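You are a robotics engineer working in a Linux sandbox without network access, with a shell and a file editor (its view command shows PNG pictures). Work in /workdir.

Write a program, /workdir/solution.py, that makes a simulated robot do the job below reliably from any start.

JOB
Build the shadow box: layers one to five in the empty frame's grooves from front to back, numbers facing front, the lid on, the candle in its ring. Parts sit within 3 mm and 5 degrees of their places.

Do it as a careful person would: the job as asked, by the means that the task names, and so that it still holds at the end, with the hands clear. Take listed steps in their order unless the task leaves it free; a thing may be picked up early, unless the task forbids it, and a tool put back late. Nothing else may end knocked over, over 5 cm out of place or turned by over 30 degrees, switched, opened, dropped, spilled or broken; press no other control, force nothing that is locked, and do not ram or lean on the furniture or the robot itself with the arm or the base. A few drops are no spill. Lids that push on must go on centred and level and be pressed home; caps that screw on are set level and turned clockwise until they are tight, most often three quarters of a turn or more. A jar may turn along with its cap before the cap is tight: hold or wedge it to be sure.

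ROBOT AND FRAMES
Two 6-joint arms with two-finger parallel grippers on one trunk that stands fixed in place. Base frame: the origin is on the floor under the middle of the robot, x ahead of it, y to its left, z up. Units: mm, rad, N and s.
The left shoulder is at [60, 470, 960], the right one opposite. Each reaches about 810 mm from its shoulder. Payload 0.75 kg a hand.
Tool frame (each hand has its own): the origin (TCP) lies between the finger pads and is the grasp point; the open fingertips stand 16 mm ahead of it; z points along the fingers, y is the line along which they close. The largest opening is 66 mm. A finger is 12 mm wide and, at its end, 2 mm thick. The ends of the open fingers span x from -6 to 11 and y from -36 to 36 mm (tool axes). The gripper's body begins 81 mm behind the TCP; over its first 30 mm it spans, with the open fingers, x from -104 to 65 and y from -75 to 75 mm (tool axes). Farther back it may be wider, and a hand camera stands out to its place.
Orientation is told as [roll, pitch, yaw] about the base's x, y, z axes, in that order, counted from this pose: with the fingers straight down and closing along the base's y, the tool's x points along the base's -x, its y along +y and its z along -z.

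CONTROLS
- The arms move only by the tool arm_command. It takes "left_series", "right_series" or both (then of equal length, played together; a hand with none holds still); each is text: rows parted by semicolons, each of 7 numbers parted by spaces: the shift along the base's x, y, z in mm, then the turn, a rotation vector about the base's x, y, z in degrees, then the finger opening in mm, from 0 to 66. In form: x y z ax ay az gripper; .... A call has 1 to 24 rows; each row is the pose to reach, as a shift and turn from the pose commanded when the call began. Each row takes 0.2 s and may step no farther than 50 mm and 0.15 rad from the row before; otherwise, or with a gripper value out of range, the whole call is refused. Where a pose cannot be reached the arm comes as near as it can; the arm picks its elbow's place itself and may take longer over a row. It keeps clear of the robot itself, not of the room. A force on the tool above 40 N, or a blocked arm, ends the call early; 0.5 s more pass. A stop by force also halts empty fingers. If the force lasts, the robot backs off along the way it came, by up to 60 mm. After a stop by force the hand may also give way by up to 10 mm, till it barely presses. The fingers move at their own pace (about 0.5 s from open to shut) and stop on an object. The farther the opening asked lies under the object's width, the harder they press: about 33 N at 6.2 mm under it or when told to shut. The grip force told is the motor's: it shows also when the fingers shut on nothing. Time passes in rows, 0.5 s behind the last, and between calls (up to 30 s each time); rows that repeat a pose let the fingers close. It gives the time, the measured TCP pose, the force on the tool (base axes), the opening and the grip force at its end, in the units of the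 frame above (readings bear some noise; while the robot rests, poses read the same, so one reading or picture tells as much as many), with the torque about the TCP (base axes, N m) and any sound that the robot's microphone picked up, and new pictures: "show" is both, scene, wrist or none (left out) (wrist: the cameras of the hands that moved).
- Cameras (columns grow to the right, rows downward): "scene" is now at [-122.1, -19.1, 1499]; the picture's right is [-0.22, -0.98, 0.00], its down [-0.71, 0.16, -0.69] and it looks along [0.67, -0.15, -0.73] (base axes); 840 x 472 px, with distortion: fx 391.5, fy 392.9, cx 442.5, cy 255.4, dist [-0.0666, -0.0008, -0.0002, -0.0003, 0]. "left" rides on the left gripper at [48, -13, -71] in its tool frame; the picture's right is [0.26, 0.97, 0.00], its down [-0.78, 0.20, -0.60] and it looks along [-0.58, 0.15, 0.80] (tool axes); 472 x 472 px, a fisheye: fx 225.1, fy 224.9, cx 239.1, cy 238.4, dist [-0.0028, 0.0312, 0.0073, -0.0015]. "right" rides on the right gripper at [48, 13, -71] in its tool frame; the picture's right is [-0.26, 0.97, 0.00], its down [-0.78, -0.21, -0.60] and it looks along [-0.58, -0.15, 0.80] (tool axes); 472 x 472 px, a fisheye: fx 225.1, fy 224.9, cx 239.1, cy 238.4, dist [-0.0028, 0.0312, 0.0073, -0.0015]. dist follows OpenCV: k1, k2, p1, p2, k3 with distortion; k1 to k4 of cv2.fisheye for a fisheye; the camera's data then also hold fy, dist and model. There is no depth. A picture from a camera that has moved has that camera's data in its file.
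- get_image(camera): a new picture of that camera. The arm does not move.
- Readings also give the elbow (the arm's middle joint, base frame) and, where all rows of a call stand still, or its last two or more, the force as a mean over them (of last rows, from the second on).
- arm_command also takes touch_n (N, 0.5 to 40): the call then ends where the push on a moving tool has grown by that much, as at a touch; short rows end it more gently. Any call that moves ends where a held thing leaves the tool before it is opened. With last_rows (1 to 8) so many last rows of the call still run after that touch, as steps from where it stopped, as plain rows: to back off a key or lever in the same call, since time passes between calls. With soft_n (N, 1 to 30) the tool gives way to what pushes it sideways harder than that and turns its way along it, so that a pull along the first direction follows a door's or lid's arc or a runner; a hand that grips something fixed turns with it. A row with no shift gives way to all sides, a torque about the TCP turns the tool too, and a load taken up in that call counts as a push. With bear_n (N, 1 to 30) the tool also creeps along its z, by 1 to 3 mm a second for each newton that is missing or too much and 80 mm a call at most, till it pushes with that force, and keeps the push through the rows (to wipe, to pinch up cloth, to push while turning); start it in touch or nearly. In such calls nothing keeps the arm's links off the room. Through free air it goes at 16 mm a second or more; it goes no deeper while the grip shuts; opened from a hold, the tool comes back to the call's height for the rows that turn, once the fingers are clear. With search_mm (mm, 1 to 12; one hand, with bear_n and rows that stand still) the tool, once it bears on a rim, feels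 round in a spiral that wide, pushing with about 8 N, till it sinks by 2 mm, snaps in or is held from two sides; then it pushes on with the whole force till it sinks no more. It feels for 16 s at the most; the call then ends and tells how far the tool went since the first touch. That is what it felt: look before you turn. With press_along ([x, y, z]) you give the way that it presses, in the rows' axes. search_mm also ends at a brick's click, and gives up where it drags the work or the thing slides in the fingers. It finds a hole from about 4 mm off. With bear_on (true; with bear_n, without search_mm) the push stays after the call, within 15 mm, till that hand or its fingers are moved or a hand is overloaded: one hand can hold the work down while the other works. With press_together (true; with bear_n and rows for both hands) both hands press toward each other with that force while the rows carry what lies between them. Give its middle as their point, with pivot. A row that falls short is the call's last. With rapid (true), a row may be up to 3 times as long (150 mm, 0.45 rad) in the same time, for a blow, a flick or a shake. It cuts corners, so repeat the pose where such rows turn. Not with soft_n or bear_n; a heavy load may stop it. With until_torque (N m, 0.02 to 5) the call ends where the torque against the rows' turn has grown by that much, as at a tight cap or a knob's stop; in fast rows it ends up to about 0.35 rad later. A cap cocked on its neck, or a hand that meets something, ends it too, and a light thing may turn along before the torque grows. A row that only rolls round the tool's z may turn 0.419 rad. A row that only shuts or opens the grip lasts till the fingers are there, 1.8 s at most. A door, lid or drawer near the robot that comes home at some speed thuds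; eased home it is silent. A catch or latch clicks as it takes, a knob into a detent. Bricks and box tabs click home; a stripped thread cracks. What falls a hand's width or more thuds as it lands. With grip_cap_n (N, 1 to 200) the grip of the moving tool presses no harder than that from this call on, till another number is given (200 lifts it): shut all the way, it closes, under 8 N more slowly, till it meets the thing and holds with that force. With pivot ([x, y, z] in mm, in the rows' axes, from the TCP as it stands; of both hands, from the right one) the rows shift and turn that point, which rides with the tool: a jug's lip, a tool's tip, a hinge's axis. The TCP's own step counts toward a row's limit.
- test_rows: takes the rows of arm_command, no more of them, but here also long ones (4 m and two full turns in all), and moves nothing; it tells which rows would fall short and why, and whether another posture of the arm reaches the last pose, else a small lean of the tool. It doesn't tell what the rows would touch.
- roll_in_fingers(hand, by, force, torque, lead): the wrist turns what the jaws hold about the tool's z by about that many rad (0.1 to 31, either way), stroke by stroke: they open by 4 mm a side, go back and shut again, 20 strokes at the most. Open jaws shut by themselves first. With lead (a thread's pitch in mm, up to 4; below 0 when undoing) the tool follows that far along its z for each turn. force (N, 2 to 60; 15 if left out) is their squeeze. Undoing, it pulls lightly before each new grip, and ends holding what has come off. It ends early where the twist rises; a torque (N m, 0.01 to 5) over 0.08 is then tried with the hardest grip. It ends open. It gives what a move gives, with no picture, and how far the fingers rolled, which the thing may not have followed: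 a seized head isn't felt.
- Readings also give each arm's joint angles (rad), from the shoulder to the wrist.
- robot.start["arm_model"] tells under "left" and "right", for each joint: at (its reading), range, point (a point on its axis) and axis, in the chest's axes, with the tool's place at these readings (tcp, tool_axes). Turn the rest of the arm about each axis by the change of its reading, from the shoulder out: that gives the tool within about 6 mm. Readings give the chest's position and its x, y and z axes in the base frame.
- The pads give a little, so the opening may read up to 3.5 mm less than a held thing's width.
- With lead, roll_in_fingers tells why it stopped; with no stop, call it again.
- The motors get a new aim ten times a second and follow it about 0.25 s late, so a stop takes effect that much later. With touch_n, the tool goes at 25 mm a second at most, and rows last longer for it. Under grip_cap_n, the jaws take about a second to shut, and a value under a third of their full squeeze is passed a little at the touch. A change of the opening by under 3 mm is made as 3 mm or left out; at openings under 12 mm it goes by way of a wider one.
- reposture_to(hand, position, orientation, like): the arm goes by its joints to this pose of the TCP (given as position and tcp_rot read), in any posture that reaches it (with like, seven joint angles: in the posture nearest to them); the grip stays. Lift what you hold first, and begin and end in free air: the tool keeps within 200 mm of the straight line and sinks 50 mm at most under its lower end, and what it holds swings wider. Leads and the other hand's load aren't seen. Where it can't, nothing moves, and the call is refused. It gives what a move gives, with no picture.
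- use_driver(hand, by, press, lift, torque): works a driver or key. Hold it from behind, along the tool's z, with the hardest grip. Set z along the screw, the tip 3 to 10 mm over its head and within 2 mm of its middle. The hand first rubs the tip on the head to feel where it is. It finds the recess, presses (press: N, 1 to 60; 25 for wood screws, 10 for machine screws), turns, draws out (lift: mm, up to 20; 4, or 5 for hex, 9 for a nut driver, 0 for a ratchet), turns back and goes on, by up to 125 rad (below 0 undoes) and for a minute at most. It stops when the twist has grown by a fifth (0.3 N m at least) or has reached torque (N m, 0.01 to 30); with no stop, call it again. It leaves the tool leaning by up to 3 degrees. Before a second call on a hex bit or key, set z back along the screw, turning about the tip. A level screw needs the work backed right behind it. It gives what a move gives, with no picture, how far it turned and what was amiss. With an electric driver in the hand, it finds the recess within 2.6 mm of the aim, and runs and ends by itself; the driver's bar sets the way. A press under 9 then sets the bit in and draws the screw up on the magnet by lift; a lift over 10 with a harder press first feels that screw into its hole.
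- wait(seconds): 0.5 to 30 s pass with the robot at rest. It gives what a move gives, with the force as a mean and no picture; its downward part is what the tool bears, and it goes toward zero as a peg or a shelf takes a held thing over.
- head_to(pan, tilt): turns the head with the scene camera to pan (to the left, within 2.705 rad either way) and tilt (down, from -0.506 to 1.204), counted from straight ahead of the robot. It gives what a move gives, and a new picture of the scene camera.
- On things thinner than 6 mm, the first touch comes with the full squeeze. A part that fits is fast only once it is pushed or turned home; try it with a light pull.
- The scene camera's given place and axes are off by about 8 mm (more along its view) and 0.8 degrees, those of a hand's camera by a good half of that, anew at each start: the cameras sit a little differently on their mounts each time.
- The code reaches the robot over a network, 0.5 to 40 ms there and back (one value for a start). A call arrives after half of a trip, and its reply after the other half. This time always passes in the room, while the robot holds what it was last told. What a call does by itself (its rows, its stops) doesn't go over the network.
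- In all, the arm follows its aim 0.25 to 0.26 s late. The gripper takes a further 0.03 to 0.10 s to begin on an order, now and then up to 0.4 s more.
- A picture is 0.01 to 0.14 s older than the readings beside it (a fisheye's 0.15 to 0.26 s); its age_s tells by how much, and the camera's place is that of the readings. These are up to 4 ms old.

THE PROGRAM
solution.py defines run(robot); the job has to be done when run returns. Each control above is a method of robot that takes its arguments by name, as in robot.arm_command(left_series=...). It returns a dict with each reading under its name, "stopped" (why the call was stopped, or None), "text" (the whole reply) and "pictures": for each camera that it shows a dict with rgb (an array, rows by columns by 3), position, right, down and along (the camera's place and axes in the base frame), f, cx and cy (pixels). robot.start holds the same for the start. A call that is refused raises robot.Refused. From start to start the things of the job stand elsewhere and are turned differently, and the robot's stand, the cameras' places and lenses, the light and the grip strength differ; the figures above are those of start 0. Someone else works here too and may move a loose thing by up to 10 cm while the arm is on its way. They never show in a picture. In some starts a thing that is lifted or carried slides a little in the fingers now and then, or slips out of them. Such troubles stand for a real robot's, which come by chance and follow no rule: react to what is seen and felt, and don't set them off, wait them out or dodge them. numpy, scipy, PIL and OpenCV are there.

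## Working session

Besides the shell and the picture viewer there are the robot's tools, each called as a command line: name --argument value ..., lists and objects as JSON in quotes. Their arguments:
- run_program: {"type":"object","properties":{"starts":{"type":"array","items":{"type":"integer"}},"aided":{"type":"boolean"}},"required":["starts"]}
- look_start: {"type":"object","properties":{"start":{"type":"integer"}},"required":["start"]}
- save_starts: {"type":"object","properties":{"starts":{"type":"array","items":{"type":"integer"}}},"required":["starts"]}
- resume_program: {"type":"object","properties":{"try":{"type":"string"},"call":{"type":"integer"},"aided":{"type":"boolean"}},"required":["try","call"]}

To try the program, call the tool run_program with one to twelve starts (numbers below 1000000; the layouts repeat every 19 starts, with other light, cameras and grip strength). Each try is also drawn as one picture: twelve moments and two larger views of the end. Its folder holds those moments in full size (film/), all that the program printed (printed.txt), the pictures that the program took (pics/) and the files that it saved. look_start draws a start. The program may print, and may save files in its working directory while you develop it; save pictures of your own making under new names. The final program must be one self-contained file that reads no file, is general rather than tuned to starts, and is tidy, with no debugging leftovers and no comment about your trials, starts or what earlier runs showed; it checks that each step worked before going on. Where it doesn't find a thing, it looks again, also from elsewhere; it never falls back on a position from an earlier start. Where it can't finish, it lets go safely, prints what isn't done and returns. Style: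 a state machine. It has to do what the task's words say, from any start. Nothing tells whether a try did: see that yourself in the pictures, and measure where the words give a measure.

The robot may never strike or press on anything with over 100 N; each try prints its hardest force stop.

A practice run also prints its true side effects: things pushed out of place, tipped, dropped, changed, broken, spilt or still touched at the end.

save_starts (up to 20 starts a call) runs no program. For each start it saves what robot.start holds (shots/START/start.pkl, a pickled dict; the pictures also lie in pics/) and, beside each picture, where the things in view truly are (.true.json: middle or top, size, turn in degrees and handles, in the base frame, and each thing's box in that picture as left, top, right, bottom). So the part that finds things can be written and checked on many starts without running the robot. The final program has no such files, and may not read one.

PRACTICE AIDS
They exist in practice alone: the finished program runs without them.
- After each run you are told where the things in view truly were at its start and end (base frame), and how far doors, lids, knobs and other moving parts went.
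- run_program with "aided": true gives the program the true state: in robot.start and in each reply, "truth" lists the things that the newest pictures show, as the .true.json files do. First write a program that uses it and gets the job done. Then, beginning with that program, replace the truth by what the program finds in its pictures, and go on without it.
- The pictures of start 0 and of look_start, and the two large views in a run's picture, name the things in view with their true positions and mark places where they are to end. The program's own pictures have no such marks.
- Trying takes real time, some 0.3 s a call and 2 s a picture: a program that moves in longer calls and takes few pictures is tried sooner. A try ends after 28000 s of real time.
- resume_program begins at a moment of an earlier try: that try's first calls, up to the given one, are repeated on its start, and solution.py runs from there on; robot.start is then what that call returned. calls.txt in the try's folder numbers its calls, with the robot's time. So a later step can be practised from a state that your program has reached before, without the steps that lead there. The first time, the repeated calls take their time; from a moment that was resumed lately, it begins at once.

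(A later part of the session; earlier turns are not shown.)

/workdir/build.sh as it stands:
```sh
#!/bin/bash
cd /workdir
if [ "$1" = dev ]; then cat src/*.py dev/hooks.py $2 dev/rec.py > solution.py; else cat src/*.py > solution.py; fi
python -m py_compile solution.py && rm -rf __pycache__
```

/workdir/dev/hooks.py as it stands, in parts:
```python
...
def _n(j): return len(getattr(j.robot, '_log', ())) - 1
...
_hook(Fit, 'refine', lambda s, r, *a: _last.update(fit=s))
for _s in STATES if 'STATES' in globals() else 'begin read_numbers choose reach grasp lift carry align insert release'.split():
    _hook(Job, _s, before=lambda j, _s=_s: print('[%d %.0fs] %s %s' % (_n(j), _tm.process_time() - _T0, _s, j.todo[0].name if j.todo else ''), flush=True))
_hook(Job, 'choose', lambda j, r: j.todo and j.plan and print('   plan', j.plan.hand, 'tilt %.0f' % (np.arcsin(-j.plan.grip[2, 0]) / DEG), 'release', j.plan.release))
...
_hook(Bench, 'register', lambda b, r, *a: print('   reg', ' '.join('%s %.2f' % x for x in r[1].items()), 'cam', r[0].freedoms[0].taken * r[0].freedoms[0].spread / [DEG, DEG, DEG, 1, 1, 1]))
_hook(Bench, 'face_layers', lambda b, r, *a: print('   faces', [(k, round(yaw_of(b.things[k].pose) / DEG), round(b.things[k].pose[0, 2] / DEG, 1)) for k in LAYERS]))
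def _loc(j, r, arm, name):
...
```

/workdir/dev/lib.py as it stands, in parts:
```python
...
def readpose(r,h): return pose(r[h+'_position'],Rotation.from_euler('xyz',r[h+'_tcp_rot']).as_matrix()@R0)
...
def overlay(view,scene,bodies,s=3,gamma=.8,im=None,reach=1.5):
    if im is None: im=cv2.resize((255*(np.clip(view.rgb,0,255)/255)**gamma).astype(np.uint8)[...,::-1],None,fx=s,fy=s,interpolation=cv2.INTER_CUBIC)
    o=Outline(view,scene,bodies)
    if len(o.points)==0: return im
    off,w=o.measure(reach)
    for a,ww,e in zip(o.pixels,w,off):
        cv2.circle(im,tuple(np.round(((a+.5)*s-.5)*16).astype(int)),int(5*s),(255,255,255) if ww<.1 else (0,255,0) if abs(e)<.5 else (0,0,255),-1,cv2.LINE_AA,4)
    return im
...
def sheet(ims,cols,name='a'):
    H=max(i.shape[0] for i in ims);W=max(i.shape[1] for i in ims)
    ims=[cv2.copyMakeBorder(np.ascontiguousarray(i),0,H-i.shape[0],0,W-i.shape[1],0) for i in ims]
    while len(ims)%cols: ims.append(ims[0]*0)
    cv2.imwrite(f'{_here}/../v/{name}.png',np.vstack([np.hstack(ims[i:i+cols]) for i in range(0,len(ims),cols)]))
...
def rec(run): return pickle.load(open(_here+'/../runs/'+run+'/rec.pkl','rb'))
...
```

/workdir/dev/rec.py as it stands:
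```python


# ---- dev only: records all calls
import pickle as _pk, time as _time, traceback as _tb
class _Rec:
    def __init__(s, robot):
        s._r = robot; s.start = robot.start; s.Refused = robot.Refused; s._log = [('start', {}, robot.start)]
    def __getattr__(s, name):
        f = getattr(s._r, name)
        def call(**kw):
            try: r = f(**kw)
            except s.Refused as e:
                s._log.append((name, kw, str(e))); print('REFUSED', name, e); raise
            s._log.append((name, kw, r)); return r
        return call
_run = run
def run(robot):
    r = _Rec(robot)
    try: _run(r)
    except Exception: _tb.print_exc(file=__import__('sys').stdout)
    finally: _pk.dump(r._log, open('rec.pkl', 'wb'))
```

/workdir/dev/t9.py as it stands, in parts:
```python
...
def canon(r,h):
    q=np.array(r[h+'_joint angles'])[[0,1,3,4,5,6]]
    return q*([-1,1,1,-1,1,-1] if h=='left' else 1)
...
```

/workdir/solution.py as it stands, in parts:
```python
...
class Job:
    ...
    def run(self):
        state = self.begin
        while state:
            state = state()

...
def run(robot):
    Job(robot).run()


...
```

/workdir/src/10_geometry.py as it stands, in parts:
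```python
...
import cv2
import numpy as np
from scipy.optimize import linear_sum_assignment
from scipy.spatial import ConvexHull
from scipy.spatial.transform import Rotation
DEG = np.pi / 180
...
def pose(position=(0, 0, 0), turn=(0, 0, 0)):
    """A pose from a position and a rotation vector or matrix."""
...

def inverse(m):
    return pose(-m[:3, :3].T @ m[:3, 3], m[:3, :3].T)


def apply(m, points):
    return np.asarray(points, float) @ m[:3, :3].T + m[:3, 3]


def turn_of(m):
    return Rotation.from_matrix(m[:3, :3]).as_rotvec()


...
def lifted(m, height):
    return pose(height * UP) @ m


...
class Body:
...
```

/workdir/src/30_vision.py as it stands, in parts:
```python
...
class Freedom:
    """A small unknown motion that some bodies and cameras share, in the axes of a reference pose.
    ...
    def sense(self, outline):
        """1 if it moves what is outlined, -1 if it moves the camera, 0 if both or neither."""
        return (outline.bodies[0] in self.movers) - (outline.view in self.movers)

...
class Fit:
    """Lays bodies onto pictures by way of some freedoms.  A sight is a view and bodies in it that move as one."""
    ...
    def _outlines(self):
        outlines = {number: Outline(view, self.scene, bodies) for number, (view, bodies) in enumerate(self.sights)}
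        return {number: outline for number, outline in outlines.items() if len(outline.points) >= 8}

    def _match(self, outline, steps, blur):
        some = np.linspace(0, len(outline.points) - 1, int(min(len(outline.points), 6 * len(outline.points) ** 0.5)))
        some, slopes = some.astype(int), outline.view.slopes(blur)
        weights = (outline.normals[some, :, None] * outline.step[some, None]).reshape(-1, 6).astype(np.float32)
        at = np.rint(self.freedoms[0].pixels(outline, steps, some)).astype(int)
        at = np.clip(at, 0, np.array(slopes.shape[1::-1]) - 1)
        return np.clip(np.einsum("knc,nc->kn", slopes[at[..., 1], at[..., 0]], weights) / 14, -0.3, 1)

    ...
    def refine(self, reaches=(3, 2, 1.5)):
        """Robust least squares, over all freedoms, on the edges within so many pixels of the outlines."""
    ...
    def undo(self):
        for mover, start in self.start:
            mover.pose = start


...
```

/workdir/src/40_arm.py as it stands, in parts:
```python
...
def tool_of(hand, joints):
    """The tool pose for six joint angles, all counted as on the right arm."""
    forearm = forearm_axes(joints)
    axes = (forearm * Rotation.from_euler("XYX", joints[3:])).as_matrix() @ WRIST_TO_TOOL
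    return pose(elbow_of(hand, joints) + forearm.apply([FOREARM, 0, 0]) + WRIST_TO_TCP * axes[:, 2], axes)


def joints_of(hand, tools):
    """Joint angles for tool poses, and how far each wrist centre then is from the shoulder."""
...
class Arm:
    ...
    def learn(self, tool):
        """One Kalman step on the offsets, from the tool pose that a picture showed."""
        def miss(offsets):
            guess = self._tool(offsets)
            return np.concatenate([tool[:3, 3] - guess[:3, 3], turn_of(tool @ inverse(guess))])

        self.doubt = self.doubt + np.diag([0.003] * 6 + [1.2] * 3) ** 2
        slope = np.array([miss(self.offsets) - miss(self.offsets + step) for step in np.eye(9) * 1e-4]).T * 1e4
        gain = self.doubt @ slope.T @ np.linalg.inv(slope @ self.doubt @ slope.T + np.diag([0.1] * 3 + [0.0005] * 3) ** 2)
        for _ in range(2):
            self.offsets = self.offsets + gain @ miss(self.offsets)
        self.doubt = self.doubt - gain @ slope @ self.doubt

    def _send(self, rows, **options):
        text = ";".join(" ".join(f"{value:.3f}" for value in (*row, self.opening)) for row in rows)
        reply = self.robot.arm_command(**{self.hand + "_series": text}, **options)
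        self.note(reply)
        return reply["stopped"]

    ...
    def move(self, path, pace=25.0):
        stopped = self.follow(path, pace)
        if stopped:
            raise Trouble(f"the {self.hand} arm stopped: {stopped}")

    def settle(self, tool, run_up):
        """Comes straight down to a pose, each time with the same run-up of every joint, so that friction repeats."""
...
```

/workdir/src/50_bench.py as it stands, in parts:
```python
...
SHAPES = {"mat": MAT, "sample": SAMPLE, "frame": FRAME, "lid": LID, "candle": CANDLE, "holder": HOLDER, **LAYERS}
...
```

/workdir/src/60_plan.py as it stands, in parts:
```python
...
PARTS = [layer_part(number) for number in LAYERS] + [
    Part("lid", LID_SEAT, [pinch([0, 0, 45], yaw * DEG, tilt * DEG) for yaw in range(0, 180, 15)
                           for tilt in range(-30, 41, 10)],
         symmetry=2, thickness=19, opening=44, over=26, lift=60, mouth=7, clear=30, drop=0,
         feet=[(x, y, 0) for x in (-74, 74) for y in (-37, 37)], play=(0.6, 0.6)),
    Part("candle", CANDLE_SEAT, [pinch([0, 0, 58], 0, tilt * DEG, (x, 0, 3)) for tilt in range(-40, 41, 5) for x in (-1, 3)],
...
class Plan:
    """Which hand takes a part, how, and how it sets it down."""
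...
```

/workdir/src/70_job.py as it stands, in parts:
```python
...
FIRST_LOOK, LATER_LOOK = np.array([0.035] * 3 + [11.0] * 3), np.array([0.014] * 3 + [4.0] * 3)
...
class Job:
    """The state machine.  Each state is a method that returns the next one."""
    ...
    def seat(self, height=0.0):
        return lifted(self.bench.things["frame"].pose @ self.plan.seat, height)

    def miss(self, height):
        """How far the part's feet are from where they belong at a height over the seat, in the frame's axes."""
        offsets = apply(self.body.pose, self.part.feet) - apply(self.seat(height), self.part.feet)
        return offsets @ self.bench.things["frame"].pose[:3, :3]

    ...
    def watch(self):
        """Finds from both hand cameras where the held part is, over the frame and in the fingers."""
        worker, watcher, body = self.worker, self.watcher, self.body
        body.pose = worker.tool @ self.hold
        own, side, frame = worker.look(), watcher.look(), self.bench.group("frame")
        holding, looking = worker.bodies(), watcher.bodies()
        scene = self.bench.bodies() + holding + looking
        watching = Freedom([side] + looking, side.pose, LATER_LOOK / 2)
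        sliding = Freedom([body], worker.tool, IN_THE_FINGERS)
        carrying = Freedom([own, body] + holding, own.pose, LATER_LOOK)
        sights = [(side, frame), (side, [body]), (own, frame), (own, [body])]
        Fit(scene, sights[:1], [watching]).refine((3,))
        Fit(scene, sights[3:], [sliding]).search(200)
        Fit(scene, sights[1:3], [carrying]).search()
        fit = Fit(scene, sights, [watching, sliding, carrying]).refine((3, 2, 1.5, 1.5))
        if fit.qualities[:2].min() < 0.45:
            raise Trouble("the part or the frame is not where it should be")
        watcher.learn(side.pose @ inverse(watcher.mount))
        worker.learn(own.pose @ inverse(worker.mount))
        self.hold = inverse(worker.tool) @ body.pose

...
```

```bash
cd /workdir; cat > dev/replay.py <<'EOF'
"""python replay.py RUN [own] calls... : replays a run offline and draws the last fit after each listed call"""
import sys
from lib import *
import lib
class End(BaseException): pass
class Fake:
    class Refused(Exception): pass
    def __init__(s,run,last=None): s._all=rec(run); s.start=s._all[0][2]; s._log=[s._all[0]]; s.last=last; s.k=0
    def __getattr__(s,name):
        def call(**kw):
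            s.k+=1
            if s.k>=len(s._all) or (s.last and s.k>s.last): raise End()
            n,k,r=s._all[s.k]
            if n!=name: print('DIVERGED',s.k,n,name); raise End()
            s._log.append(s._all[s.k])
            if isinstance(r,str): raise s.Refused(r)
            return r
        return call
def load(run,own):
    g={}
    if own: exec(open(f'{lib._here}/../runs/{run}/solution.py').read().split('# ---- dev only: records')[0],g)
    else:
        g=lib.__dict__; exec(open(lib._here+'/hooks.py').read(),g)
    return g
def draw(g,fit,s=2,gamma=.8):
    ims={}
    for v,bs in fit.sights: ims[v]=overlay(v,fit.scene,bs,s,gamma,ims.get(v))
    return list(ims.values())
def play(run,calls=(),own=False,s=2,last=None):
    g=load(run,own); r=Fake(run,last or (max(calls) if calls else None)); out={}; fits={}
    def after(f,res,*a,**k):
        if r.k in calls: out[r.k]=draw(g,f,s); fits[r.k]=f
    g['_hook'](g['Fit'],'refine',after); job=g['Job'](r)
    try: job.run()
    except End: pass
    except g['Trouble'] as e: print('TROUBLE',e)
    return job,out,fits
if __name__=='__main__':
    own='own' in sys.argv; calls=[int(a) for a in sys.argv[2:] if a.isdigit()]
    job,out,_=play(sys.argv[1],calls,own)
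    ims=[i for k in calls for i in out.get(k,[])]
    if ims: sheet(ims,min(2,len(ims)))
EOF
cd dev; python replay.py 009_start9 27 | tail -3; cat ../runs/009_start9/calls.txt | cut -c1-150 | tail -8
```

```text
   reg mat 0.80 frame 0.19 lid 0.08 candle 0.13 holder 0.74 cam [-2.4  0.3  0.2  0.8  6.  11.7]
   reg mat 0.64 frame 0.17 lid 0.37 candle 0.13 holder 0.80 cam [-2.6 -1.4 -1.2 15.   3.7 15.4]
TROUBLE the frame is not where it was
20 52.3 s arm_command
21 55.1 s arm_command
22 58.5 s arm_command
23 64.7 s arm_command
24 70.0 s arm_command
25 75.3 s arm_command
26 78.1 s arm_command
27 78.1 s get_image
```

View /workdir/v/a.png

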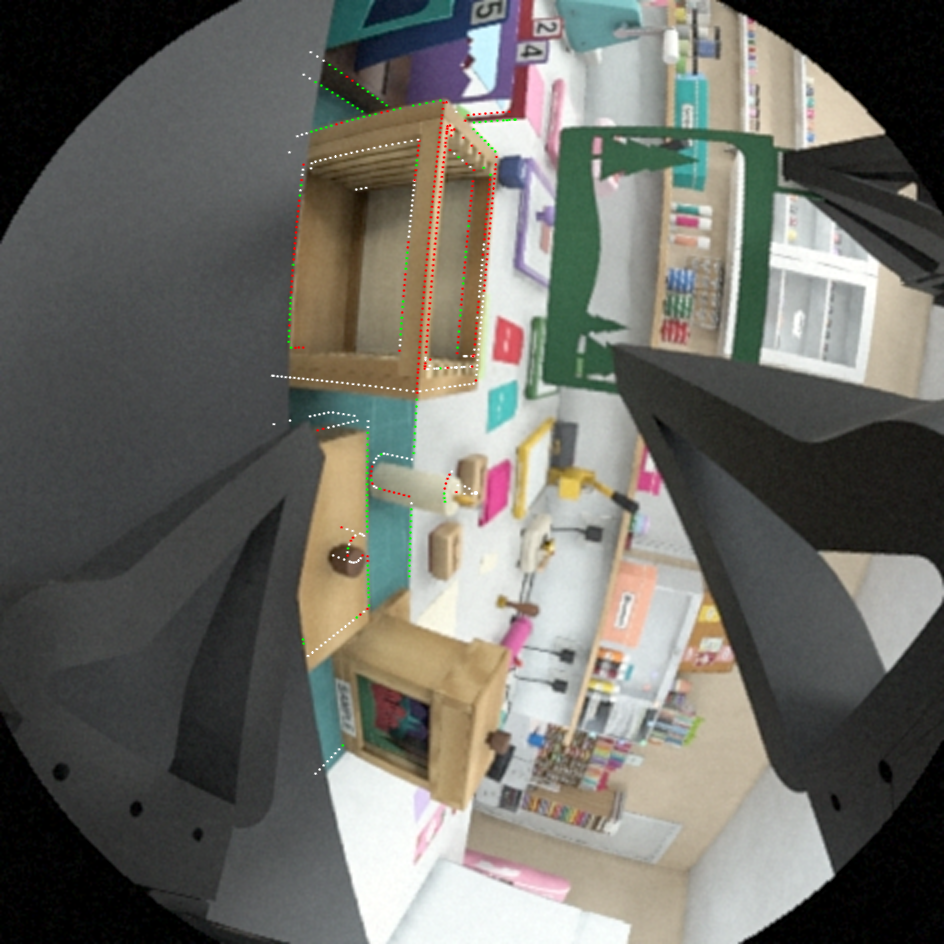

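```bash
cd /workdir/dev; cat > t18.py <<'EOF'
from replay import *
import time
job,out,fits=play('009_start9',[27]); f=fits[27]; f.undo(); fr=f.freedoms[0]; v=fr.movers[0]
def search(self,levels,tries,seed):
    random, freedom = np.random.default_rng(seed), self.freedoms[0]
    for blur, width in levels:
        outlines = [outline for outline in self._outlines().values() if freedom.sense(outline)]
        best = np.zeros((1, 6))
        for narrowing in (1.0, 0.5, 0.3, 0.15) if outlines else ():
            steps = np.vstack([best, random.choice(best, tries) + random.normal(size=(tries, 6)) * width * narrowing])
            score = np.hstack([self._match(outline, steps, blur) for outline in outlines]).mean(1)
            best = steps[np.argsort(0.003 * ((freedom.taken + steps) ** 2).sum(1) - score)[:12]]
        freedom.move(best[0])
for name,levels,tries in (('base',((3,1),(1.8,.35),(1.2,.15)),500),('more',((3,1),(1.8,.35),(1.2,.15)),2000),('b6',((6,1),(3,.5),(1.8,.25),(1.2,.1)),500)):
    res=[];t=time.time()
    for seed in range(6):
        F=Fit(f.scene,f.sights,[Freedom(fr.movers,v.pose,FIRST_LOOK)]); search(F,levels,tries,seed); F.refine(); res.append(round(F.quality,2)); tw=F.freedoms[0].taken*FIRST_LOOK/[DEG,DEG,DEG,1,1,1]
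        if F.quality>.6: good=tw
        F.undo()
    print(name,np.array(res)*100,(time.time()-t)/6)
print(good); print(job.arms['left'].offsets[:6]/DEG,job.arms['left'].offsets[6:],job.bench.things['frame'].middle)
EOF
python t18.py | tail -5
```

```text
base [65. 65. 65. 65. 65. 65.] 0.8506683111190796
more [65. 65. 65. 65. 64. 65.] 1.5421823660532634
b6 [65. 65. 65. 65. 65. 64.] 0.9719533920288086
[-2.5 -0.6 -0.8  9.9 -2.1 21.6]
[ 0.1  0.5 -0.5 -1.3 -0.5  0.9] [7.5 6.8 1.1] [302.  138.6 802. ]
```

```bash
cd /workdir/dev; cat >> t18.py <<'EOF'
F=Fit(f.scene,f.sights,[Freedom(fr.movers,v.pose,FIRST_LOOK)]); F.search(); print(F.freedoms[0].taken*FIRST_LOOK/[DEG,DEG,DEG,1,1,1]); F.refine(); print(F.qualities*100,F.counts); sheet(draw(0,F),1); F.undo()
EOF
sed -i 's/range(6)/range(1)/' t18.py; python t18.py | tail -8
```

```text
TROUBLE the frame is not where it was
base [65.] 0.14221485455830893
more [65.] 0.2638956705729167
b6 [65.] 0.17172392209370932
[-2.5 -0.6 -0.8  9.9 -2.  21.5]
[ 0.1  0.5 -0.5 -1.3 -0.5  0.9] [7.5 6.8 1.1] [302.  138.6 802. ]
[-2.6 -0.7 -0.5  9.2 -1.6 21. ]
[86.7 62.4 79.7 60.8 75.  44.  93.2 70.  20.6] [ 32 479  89  51  28  25  32  40  40]
```

```bash
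cd /workdir/dev; cat > t19.py <<'EOF'
from replay import *
import lib
_s=Fit.search
def search(s,*a):
    v=s.freedoms[0].movers[0]; p=v.pose[:3,3].copy(); r=_s(s,*a); print('S',p,s.freedoms[0].spread[3],s.freedoms[0].taken*s.freedoms[0].spread/[DEG,DEG,DEG,1,1,1],[len(o.points) for o in s._outlines().values()]); return r
Fit.search=search
job,out,fits=play('009_start9',[27]); f=fits[27]; f.undo(); fr=f.freedoms[0]; v=fr.movers[0]
F=Fit(f.scene,f.sights,[Freedom(fr.movers,v.pose,FIRST_LOOK)]); F.search()
EOF
python t19.py | tail -6
```

```text
S [ 52.6  97.5 949.8] 11.0 [-2.6 -0.7 -0.5  9.2 -1.6 21. ] [31, 458, 89, 51, 26, 24, 32, 41, 40]
   reg mat 0.80 frame 0.19 lid 0.08 candle 0.13 holder 0.74 cam [-2.4  0.3  0.2  0.8  6.  11.7]
S [ 52.6  97.5 949.8] 17.6 [-2.9 -1.  -0.6 11.  -4.  22.2] [33, 464, 88, 51, 29, 26, 32, 43, 37]
   reg mat 0.64 frame 0.17 lid 0.37 candle 0.13 holder 0.80 cam [-2.6 -1.4 -1.2 15.   3.7 15.4]
TROUBLE the frame is not where it was
S [ 52.6  97.5 949.8] 11.0 [-2.6 -0.7 -0.5  9.2 -1.6 21. ] [31, 458, 89, 51, 26, 24, 32, 41, 40]
```

```bash
cd /workdir; python - <<'EOF'
s=open('src/10_geometry.py').read()
s=s.replace('''def inverse(m):
    return pose(-m[:3, :3].T @ m[:3, 3], m[:3, :3].T)


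''','')
s=s.replace("import numpy as np\n","import numpy as np\nfrom numpy.linalg import inv as inverse\n")
open('src/10_geometry.py','w').write(s)
EOF
sed -i 's/np.linalg.inv(/inverse(/' src/40_arm.py; cd dev; python replay.py 009_start9 | tail -22; cd ..; ./build.sh dev
```

```text
[0 0s] begin 1
   mount left [ 52.3  -9.9 -74.4] 1.00
   mount right [ 42.5  15.4 -66.8] 0.99
[6 7s] read_numbers 1
   reg mat 0.88 frame 0.73 holder 0.69 cam [-0.6 -1.2 -0.3  5.2 -4.2  3.6]
   faces [(1, -90, np.float64(2.8)), (2, -90, np.float64(3.3)), (3, -90, np.float64(2.8)), (4, -90, np.float64(1.0)), (5, -90, np.float64(-2.7))]
[11 10s] choose 1
   plan left tilt -0 release 8
[11 10s] reach 1
   reg mat 0.98 frame 0.75 holder 0.85 cam [ 0.1 -0.2 -0.3  2.3 -1.5 -1.4]
   [13] tool-grip [ 2.7  3.8 82.6] [ 0.4 -1.1 -0.7]
[13 11s] grasp 1
   reg mat 0.98 frame 0.83 holder 0.74 cam [ 0.  -0.   0.1 -0.2  0.3  0.4]
   [15] tool-grip [-0.5 -1.  27.6] [-0.5  0.2  0.7]
   reg mat 0.93 frame 0.84 holder 0.74 cam [-0.   0.2  0.  -0.4  0.1  0.2]
   [17] tool-grip [-0.6 -2.   0.8] [ 0.3 -0.2  0. ]
   reg mat 0.95 frame 0.84 holder 0.74 cam [ 0.  -0.1 -0.   0.3  0.1 -0.3]
   [19] tool-grip [-0.  -0.1 -0.3] [-0. -0. -0.]
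[20 16s] lift 1
[21 16s] carry 1
   reg mat 0.92 frame 0.68 lid 0.93 candle 0.90 holder 0.86 cam [-2.3 -0.9 -0.9 11.1 -0.5 20.2]
```

run_program --starts '[9]' --aided true

```text
start 9: the program ran to its end; ended at 87 s after 36 calls; force stops 0; side effects: sb layer1 is still touched; picture: runs/010_start9/film.png
truly, at the start (base frame, mm): empty shadow frame middle [292.0, 136.0, 802.0], turned -90.0 degrees; green scene layer middle [301.0, 322.0, 813.0], turned -90.0 degrees; red scene layer middle [361.0, 322.0, 813.0], turned -90.0 degrees; teal scene layer middle [241.0, 321.0, 813.0], turned -90.0 degrees; purple scene layer middle [331.0, 322.0, 813.0], turned -90.0 degrees; blue scene layer middle [265.0, 321.0, 813.0], turned -90.0 degrees; shadow frame lid middle [261.0, -41.0, 775.0], turned -90.0 degrees; battery candle middle [361.0, -23.0, 793.0], turned -180.0 degrees; teal project mat middle [300.0, 97.0, 744.0], turned -90.0 degrees; slotted layer holder middle [298.0, 322.0, 760.0], turned -90.0 degrees; glued sample scene middle [343.0, -215.0, 825.0], turned -90.0 degrees; card scrap middle [480.0, 300.0, 741.0], turned -170.0 degrees; card blank middle [510.0, 460.0, 741.0], turned -91.0 degrees; card blank middle [520.0, 100.0, 741.0], turned -86.0 degrees; rubber stamp middle [490.0, -140.0, 753.0], turned -84.0 degrees; rubber stamp middle [550.0, -70.0, 753.0], turned -90.0 degrees
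truly, at the end (base frame, mm): empty shadow frame middle [292.0, 136.0, 802.0], turned -90.0 degrees; green scene layer middle [250.0, 136.0, 934.0], turned -89.0 degrees; red scene layer middle [357.0, 323.0, 813.0], turned -89.0 degrees; teal scene layer middle [238.0, 321.0, 813.0], turned -89.0 degrees; purple scene layer middle [328.0, 323.0, 813.0], turned -89.0 degrees; blue scene layer middle [262.0, 322.0, 813.0], turned -89.0 degrees; shadow frame lid middle [261.0, -41.0, 775.0], turned -90.0 degrees; battery candle middle [361.0, -23.0, 793.0], turned -180.0 degrees; teal project mat middle [300.0, 97.0, 744.0], turned -90.0 degrees; slotted layer holder middle [295.0, 322.0, 760.0], turned -89.0 degrees; card scrap middle [480.0, 300.0, 741.0], turned -170.0 degrees; glued sample scene middle [343.0, -215.0, 825.0], turned -90.0 degrees; card blank middle [520.0, 100.0, 741.0], turned -86.0 degrees; ink cube middle [590.0, 320.0, 755.0], turned -100.0 degrees; rubber stamp middle [490.0, -140.0, 753.0], turned -84.0 degrees
[0 0s] begin 1
   mount left [ 52.3  -9.9 -74.4] 1.00
   mount right [ 42.5  15.4 -66.8] 0.99
[6 5s] read_numbers 1
   reg mat 0.88 frame 0.75 holder 0.71 cam [-0.5 -1.1 -0.6  5.  -4.1  3.5]
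   faces [(1, -90, np.float64(2.9)), (2, -89, np.float64(3.3)), (3, -89, np.float64(2.8)), (4, -89, np.float64(3.0)), (5, -89, np.float64(-2.8))]
[11 7s] choose 1
   plan left tilt -0 release 8
[11 7s] reach 1
   reg mat 0.92 frame 0.77 holder 0.84 cam [ 0.1 -0.3 -0.   2.2 -1.8 -1.5]
   [13] tool-grip [ 3.   5.5 82.7] [ 0.3 -1.1 -1. ]
[13 8s] grasp 1
   reg mat 0.97 frame 0.85 holder 0.74 cam [ 0.   0.1  0.  -0.4  0.5 -0.2]
   [15] tool-grip [-0.4 -2.3 28.1] [-0.5  0.2  0.6]
   reg mat 0.92 frame 0.86 holder 0.74 cam [ 0.1  0.1  0.1 -0.5  0.1  0.3]
   [17] tool-grip [-0.5 -2.2  0.4] [ 0.2 -0.2  0.2]
   reg mat 0.94 frame 0.87 holder 0.74 cam [-0.  -0.2 -0.2  0.2 -0.1  0.3]
   [19] tool-grip [-0.1  1.9 -0.3] [ 0.   0.1 -0.5]
   reg mat 0.93 frame 0.86 holder 0.74 cam [ 0.   0.   0.1  0.1 -0.2 -0.2]
   [21] tool-grip [ 0.  -0.  -0.3] [0.1 0.  0. ]
[22 11s] lift 1
[23 11s] carry 1
   reg mat 0.93 frame 0.71 lid 0.94 candle 0.94 holder 0.86 cam [-2.4 -0.9 -0.8 11.  -1.1 20.6]
   [30] watch q [71 86 78 57] n [454 172 380  71] feet [ -0.9   5.  145.6] rot [ 1.5 -0.2  0.3] hold [-1.9 -0.1 -2.5] [-0.3  0.3 -0.1]
[30 14s] align 1
   [33] watch q [67 79 85 70] n [455 273 430  69] feet [  3.2   3.2 125.8] rot [ 0.7 -0.4 -0.4] hold [-2.8 -0.1 -2.4] [-0.3  0.7  0.2]
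Traceback (most recent call last):
  File "solution.py", line 1295, in run
    try: _run(r)
         ~~~~^^^
  File "solution.py", line 1244, in run
    Job(robot).run()
    ~~~~~~~~~~~~~~^^
  File "solution.py", line 1033, in run
    state = state()
  File "solution.py", line 1255, in g
    r = f(s, *a, **k)
  File "solution.py", line 1210, in align
    self.watch()
    ~~~~~~~~~~^^
  File "solution.py", line 1255, in g
    r = f(s, *a, **k)
  File "solution.py", line 1120, in watch
    raise Trouble("the part or the frame is not where it should be")
<run_path>.Trouble: the part or the frame is not where it should be
```

```bash
cd /workdir/dev; cat > cmd.py <<'EOF'
"""python cmd.py RUN hand first last : commanded vs read joints"""
import sys
from lib import *
from t9 import canon
def series(run,h):
    L=rec(run); C=readpose(L[0][2],h); out=[]
    for k,(n,kw,r) in enumerate(L):
        if n=='arm_command' and h+'_series' in kw and not isinstance(r,str):
            rows=np.array([[float(x) for x in t.split()] for t in kw[h+'_series'].split(';')])
            P=[pose(C[:3,3]+w[:3],(pose(turn=w[3:6]*DEG)@C)[:3,:3]) for w in rows]; C=P[-1]
            out.append((k,joints_of(h,np.array(P))[0],canon(r,h),C,readpose(r,h),r))
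    return out
if __name__=='__main__':
    run,h,a,b=sys.argv[1:5]; np.set_printoptions(precision=1,formatter={'float':lambda x:'%6.1f'%x})
    for k,Q,q,C,T,r in series(run,h):
        if int(a)<=k<=int(b):
            print(k,'cmd-read mrad',(Q[-1]-q)*1e3,'xyz',C[:3,3]-T[:3,3],'read',T[:3,3],'F',np.array(r[h+'_contact_force']),r['stopped'] or '')
            if len(sys.argv)>5:
                for x in Q: print('        ',(x-Q[-1])*1e3)
EOF
mv cmd.py cmds.py; python cmds.py 010_start9 left 11 36; python cmds.py 010_start9 left 16 20 v; python replay.py 010_start9 36 | tail -1
```

```text
11 cmd-read mrad [  -0.2   -4.1   -6.2    4.6    2.7   -9.7] xyz [   0.6    1.1    3.3] read [ 259.0  499.9 1032.4] F [   0.6    0.8   -3.6] 
12 cmd-read mrad [ -18.0   -0.4   16.5   15.6  -19.2  -12.8] xyz [  -1.6   -1.4   -4.3] read [ 306.6  368.7  949.3] F [   0.5   -0.2    1.4] 
14 cmd-read mrad [ -14.3    2.8   14.0   12.9  -20.9  -18.2] xyz [  -1.4   -1.0   -3.9] read [ 303.3  362.7  894.6] F [   1.8    0.3    1.0] 
16 cmd-read mrad [ -11.2    5.7   14.4   18.3  -22.4  -24.0] xyz [  -1.2    0.5   -4.6] read [ 303.3  363.2  867.4] F [   0.7   -0.4    2.8] 
18 cmd-read mrad [ -12.9    6.5   12.7   14.6  -21.4  -16.1] xyz [  -1.3   -0.5   -4.7] read [ 303.9  366.4  867.0] F [   0.6   -0.9    3.1] 
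20 cmd-read mrad [ -11.1    3.6   13.2   14.6  -21.2  -15.4] xyz [  -1.4    0.0   -4.3] read [ 304.1  364.0  866.9] F [   1.1   -1.1    2.2] 
22 cmd-read mrad [ -11.1    2.6   13.2   14.6  -21.2  -17.4] xyz [  -1.3   -0.1   -3.8] read [ 304.0  364.1  866.4] F [  -1.0   -0.2    2.8] 
23 cmd-read mrad [ -11.2  -21.1   -2.5   17.0   -7.7  -21.1] xyz [   1.5   -0.1    6.6] read [ 301.7  364.7  980.4] F [   0.0   -0.3   -2.1] 
24 cmd-read mrad [ -11.7    4.7   -9.9   14.3   -4.8  -13.7] xyz [   1.1   -3.7    1.6] read [ 252.7  180.9 1013.6] F [  -1.9    2.9   -2.8] 
31 cmd-read mrad [  -8.7    3.5   10.1    7.4  -10.8  -10.1] xyz [  -1.4   -0.9   -3.8] read [ 253.1  176.9  993.6] F [  -0.2   -0.2    2.7] 
34 cmd-read mrad [ -10.4    0.3    8.5    8.6   -7.4  -11.5] xyz [  -2.0   -0.5   -2.3] read [ 251.4  178.9  986.7] F [   0.3   -1.1    2.7] 
16 cmd-read mrad [ -11.2    5.7   14.4   18.3  -22.4  -24.0] xyz [  -1.2    0.5   -4.6] read [ 303.3  363.2  867.4] F [   0.7   -0.4    2.8] 
         [ -13.1  -90.7  -57.9    8.8  142.9   -8.5]
         [ -13.1 -112.0  -77.7    9.0  184.0   -8.9]
         [   6.1 -111.6  -78.1   24.1  187.6  -21.0]
         [  25.4 -110.6  -78.9   39.2  191.1  -33.0]
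         [  25.4 -110.6  -78.9   39.2  191.1  -33.0]
         [  12.7 -110.5  -79.1   20.5  190.5  -18.2]
         [  -0.0 -110.0  -79.6    1.8  189.7   -3.4]
         [   0.0  -98.1  -68.2    1.6  166.3   -3.0]
         [   0.0  -85.7  -57.2    1.4  142.9   -2.6]
         [   0.0  -72.7  -46.6    1.2  119.3   -2.2]
         [   0.0  -59.2  -36.4    0.9   95.6   -1.8]
         [  -0.0  -45.2  -26.6    0.7   71.8   -1.4]
         [   0.0  -30.6  -17.3    0.5   48.0   -0.9]
         [   0.0  -15.6   -8.4    0.2   24.0   -0.5]
         [   0.0    0.0    0.0    0.0    0.0    0.0]
         [   0.0    0.0    0.0    0.0    0.0    0.0]
18 cmd-read mrad [ -12.9    6.5   12.7   14.6  -21.4  -16.1] xyz [  -1.3   -0.5   -4.7] read [ 303.9  366.4  867.0] F [   0.6   -0.9    3.1] 
         [  -5.3  -29.2  -20.5   -5.0   51.5    0.4]
         [  -5.3  -57.6  -39.4   -4.6   98.8   -0.3]
         [  -5.3  -83.8  -59.9   -4.2  145.6   -1.0]
         [  -5.3 -108.1  -82.1   -3.9  192.0   -1.6]
         [  10.1 -109.7  -80.3   17.2  191.8  -16.6]
         [  25.5 -110.8  -78.9   38.4  191.4  -31.5]
         [  25.5 -110.8  -78.9   38.4  191.4  -31.5]
         [  12.7 -110.9  -79.1   19.6  190.8  -16.6]
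         [   0.0 -110.6  -79.5    0.8  190.1   -1.6]
         [   0.0  -98.6  -68.1    0.7  166.7   -1.4]
         [   0.0  -86.1  -57.1    0.6  143.2   -1.2]
         [   0.0  -73.1  -46.5    0.5  119.6   -1.0]
         [   0.0  -59.5  -36.3    0.4   95.8   -0.8]
         [   0.0  -45.4  -26.6    0.3   72.0   -0.6]
         [  -0.0  -30.8  -17.3    0.2   48.1   -0.4]
         [   0.0  -15.7   -8.4    0.1   24.1   -0.2]
         [   0.0    0.0    0.0    0.0    0.0    0.0]
         [   0.0    0.0    0.0    0.0    0.0    0.0]
20 cmd-read mrad [ -11.1    3.6   13.2   14.6  -21.2  -15.4] xyz [  -1.4    0.0   -4.3] read [ 304.1  364.0  866.9] F [   1.1   -1.1    2.2] 
         [   5.2  -32.1  -14.8    2.3   48.1   -5.4]
         [   5.2  -61.0  -33.9    2.7   96.1   -6.0]
         [   5.2  -87.8  -54.7    3.0  143.7   -6.6]
         [   5.2 -112.4  -77.2    3.3  190.8   -7.1]
         [  25.5 -111.0  -78.6   39.0  191.1  -32.8]
         [  25.5 -111.0  -78.6   39.0  191.1  -32.8]
         [  12.7 -111.0  -78.8   20.3  190.5  -17.8]
         [   0.0 -110.5  -79.3    1.5  189.8   -2.9]
         [   0.0  -98.6  -67.9    1.3  166.4   -2.5]
         [  -0.0  -86.1  -56.9    1.1  143.0   -2.2]
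         [   0.0  -73.0  -46.3    0.9  119.4   -1.9]
         [   0.0  -59.5  -36.2    0.8   95.7   -1.5]
         [  -0.0  -45.4  -26.5    0.6   71.9   -1.2]
         [  -0.0  -30.8  -17.2    0.4   48.0   -0.8]
         [   0.0  -15.7   -8.4    0.2   24.0   -0.4]
         [   0.0    0.0    0.0    0.0    0.0    0.0]
         [   0.0    0.0    0.0    0.0    0.0    0.0]
TROUBLE the part or the frame is not where it should be
```

View /workdir/v/a.png

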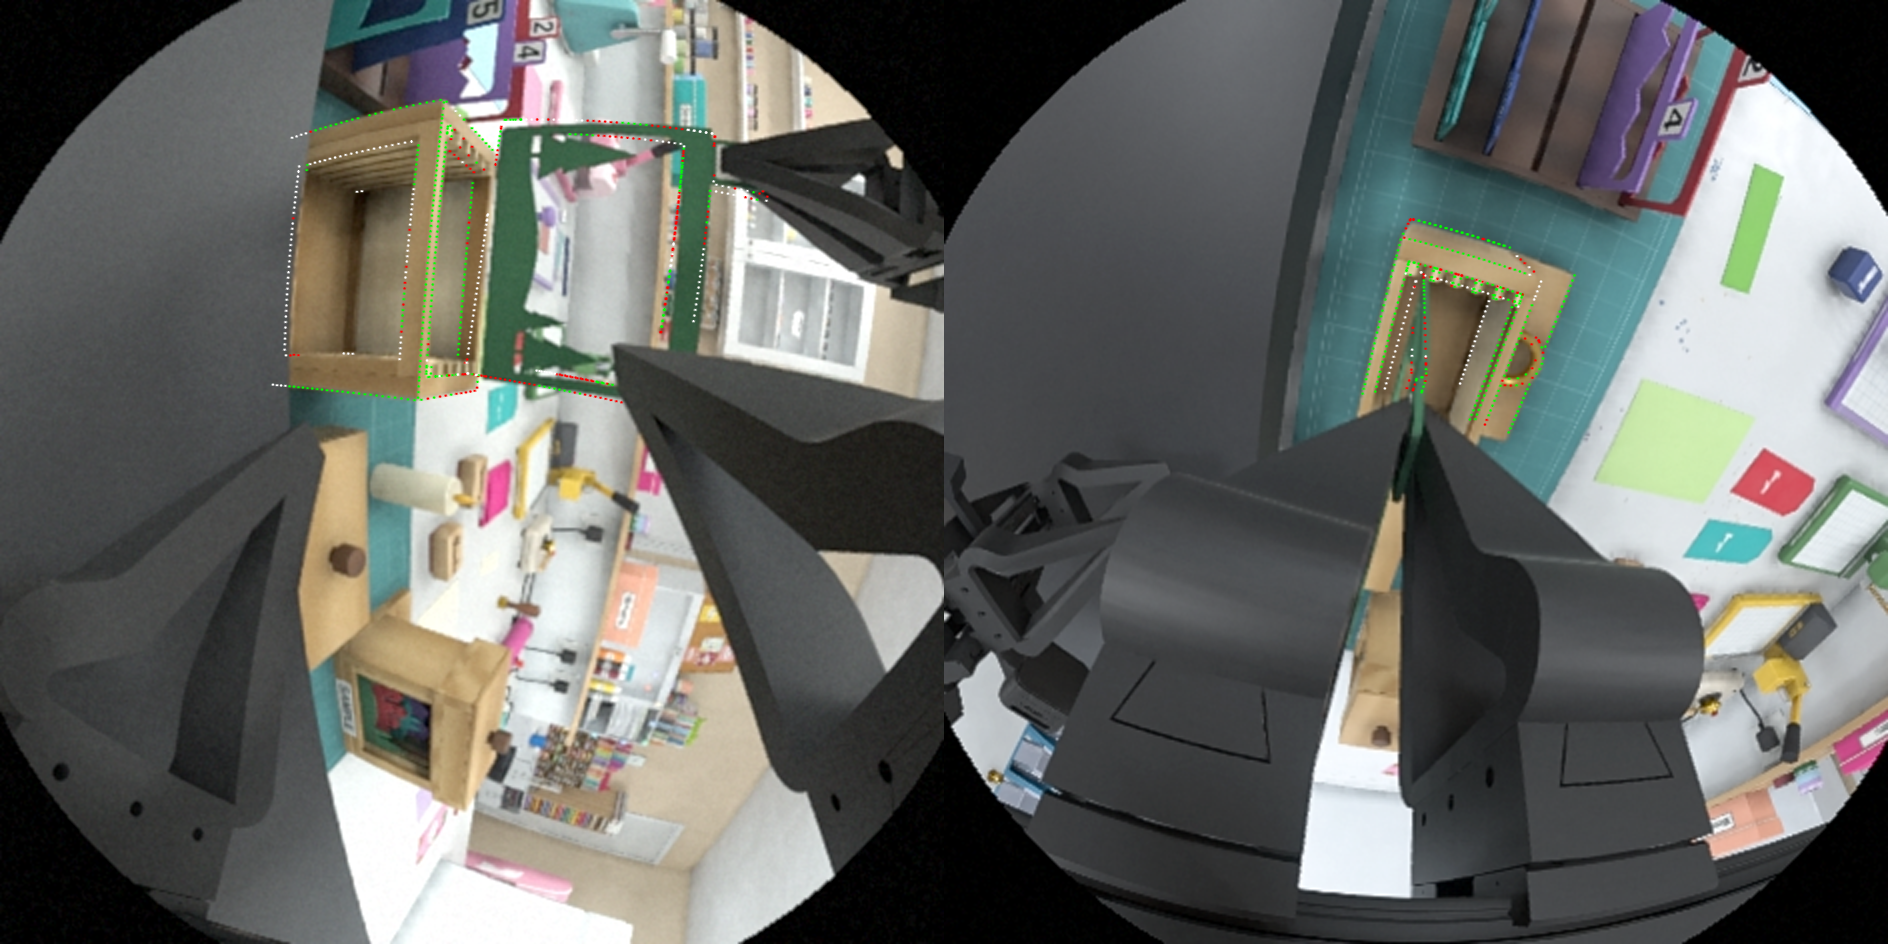

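```bash
cd /workdir; python - <<'EOF'
s=open('src/70_job.py').read()
s=s.replace('''        Fit(scene, sights[3:], [sliding]).search(200)
        Fit(scene, sights[1:3], [carrying]).search()
''','''        Fit(scene, sights[1:3], [carrying]).search()
        Fit(scene, sights[1::2], [sliding]).search(200)
''')
open('src/70_job.py','w').write(s)
s=open('dev/hooks.py').read()
s=s.replace("""for _s in STATES if""","""_snaps = []
def _snap(j, state):
    import copy
    plain = lambda o, skip: {k: copy.deepcopy(v) for k, v in vars(o).items() if k not in skip}
    _snaps.append(dict(call=_n(j), state=state, things={k: b.pose.copy() for k, b in j.bench.things.items()}, bench=plain(j.bench, ('things',)),
                       arms={h: plain(a, ('robot',)) for h, a in j.arms.items()}, todo=[p.name for p in j.todo], plan=j.plan and plain(j.plan, ()),
                       job=plain(j, ('robot', 'bench', 'arms', 'todo', 'plan'))))
def _restore(j, s):
    j.bench.things = {k: Body(SHAPES[k], p) for k, p in s['things'].items()}; vars(j.bench).update(s['bench']); vars(j).update(s['job'])
    for h, a in j.arms.items(): vars(a).update(s['arms'][h])
    j.todo = [p for p in PARTS if p.name in s['todo']]
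    if s['plan']: j.plan = Plan.__new__(Plan); vars(j.plan).update(s['plan'])
    return getattr(j, s['state'])
for _s in STATES if""")
s=s.replace("before=lambda j, _s=_s: print(","before=lambda j, _s=_s: _snap(j, _s) or print(")
s=s.replace("round(b.things[k].pose[0, 2] / DEG, 1)","round(b.things[k].pose[0, 2] / DEG)")
open('dev/hooks.py','w').write(s)
s=open('dev/rec.py').read()
a=s.index('_run = run')
s=s[:a]+'''_run = run
def run(robot):
    r = _Rec(robot)
    try:
        if 'RESUME' in globals():
            d = '/workdir/runs/' + RESUME[0]; r._log = _pk.load(open(d + '/rec.pkl', 'rb'))[:RESUME[1] + 1]; r.start = r._log[0][2]
            old = _pk.load(open(d + '/snaps.pkl', 'rb')); _snaps.extend(s for s in old if s['call'] < RESUME[1])
            j = Job(r); state = _restore(j, [s for s in old if s['call'] == RESUME[1]][0])
            if 'experiment' in globals(): experiment(j)
            else: j.begin = state; j.run()
        else: _run(r)
    except Exception: print(''.join(_tb.format_exc().splitlines(True)[-7:]))
    finally: _pk.dump(r._log, open('rec.pkl', 'wb')); _pk.dump(_snaps, open('snaps.pkl', 'wb'))
'''
open('dev/rec.py','w').write(s)
s=open('dev/replay.py').read()
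s=s.replace("""    try: job.run()
""","""    sf=f'{lib._here}/../runs/{run}/snaps.pkl'
    if calls and os.path.exists(sf):
        sn=[x for x in pickle.load(open(sf,'rb')) if x['call']<min(calls)]; sn=[x for x in sn if x['call']==sn[-1]['call']][0]
        r.k=sn['call']; r._log=r._all[:r.k+1]; job.begin=g['_restore'](job,sn)
    try: job.run()
""").replace("    return job,out,fits","    if not os.path.exists(sf): pickle.dump(g['_snaps'],open(sf,'wb'))\n    return job,out,fits")
open('dev/replay.py','w').write(s)
EOF
cd dev; python replay.py 010_start9 36 | tail -4
```

```text
   [30] watch q [70 86 78 59] n [457 172 381  71] feet [ -0.9   5.  145.6] rot [ 1.5 -0.2  0.3] hold [-2.1 -0.1 -2.6] [-0.3  0.4 -0.1]
[30 25s] align 1
   [33] watch q [68 80 85 66] n [452 273 433  70] feet [  3.2   3.3 125.8] rot [ 0.7 -0.4 -0.3] hold [-2.8 -0.1 -2.4] [-0.4  0.7  0.2]
   [36] watch q [71 78 80 65] n [408 245 375  69] feet [  0.2   0.5 118.5] rot [-0.   0.  -0.4] hold [-2.8 -0.2 -2.6] [-0.4  0.9  0.6]
```

```bash
cd /workdir; cat > dev/x1.py <<'EOF'

RESUME = ('010_start9', 30)
def experiment(j):
    a = j.worker
    for _ in range(2): a.settle(j.seat(120) @ inverse(j.hold), 20); j.watch()
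    F = j.bench.things['frame'].pose[:3, :3]; T0 = a.reading.copy(); q0 = joints_of(a.hand, T0)[0]; rng = np.random.default_rng(1); cur = T0
    def go(poses):
        nonlocal cur
        for i in range(0, len(poses), 24):
            b = poses[i:i + 24]
            a._send([(*(p[:3, 3] - cur[:3, 3]), *turn_of(p @ inverse(cur)) / DEG) for p in b]); cur = b[-1]
    def P(T, z, dq): return tool_of(a.hand, joints_of(a.hand, lifted(T, z))[0] + dq)
    S = np.array([.025, 0, 0, .04, 0, -.035])
    strat = dict(
        A=lambda T: [P(T, 15, 0), P(T, 30, 0), P(T, 30, S / 2), P(T, 30, S), P(T, 30, S), P(T, 30, S / 2)] + [P(T, z, 0) for z in (30, 24, 18, 12, 6, 0, 0, 0)],
        B=lambda T: [P(T, 15, 0), P(T, 30, S / 2), P(T, 30, S), P(T, 30, S)] + [P(T, 30, S * k) for k in (.7, .45, .3, .2, .12, .06, .02)] + [P(T, z, 0) for z in (30, 24, 18, 12, 8, 4, 2, 0, 0, 0)],
        D=lambda T: [P(T, 15, 0), P(T, 30, 0)] + [P(T, z, 0) for z in (30, 24, 18, 12, 6, 0, 0, 0)],
        C=lambda T: [P(T, 10, 0), P(T, 20, 0)] + [P(T, 20, S * .8 * (-.78) ** (k // 2)) for k in range(20)] + [P(T, z, 0) for z in (20, 15, 10, 5, 0, 0, 0)])
    for name, f in strat.items():
        for i in range(7):
            d = rng.uniform(-1.5, 1.5, 3) * [1, 1, 0]; T = pose(F @ d) @ T0
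            go(f(T)); _o = j.watch.__func__; 
            import io, contextlib
            with contextlib.redirect_stdout(io.StringIO()): j.watch()
            m = j.miss(120).mean(0); feet = apply(j.hold, [0, 0, 0])
            print(name, 'cmd', d[:2], 'seen-cmd', (m - d).round(2).tolist(), 'read-cmd', ((apply(a.reading, feet) - apply(T, feet)) @ F).round(2).tolist(), 'dq', (joints_of(a.hand, a.reading)[0] - joints_of(a.hand, T)[0]) * 1e3, flush=True)
EOF
./build.sh dev dev/x1.py
```

```text
(no output)
```

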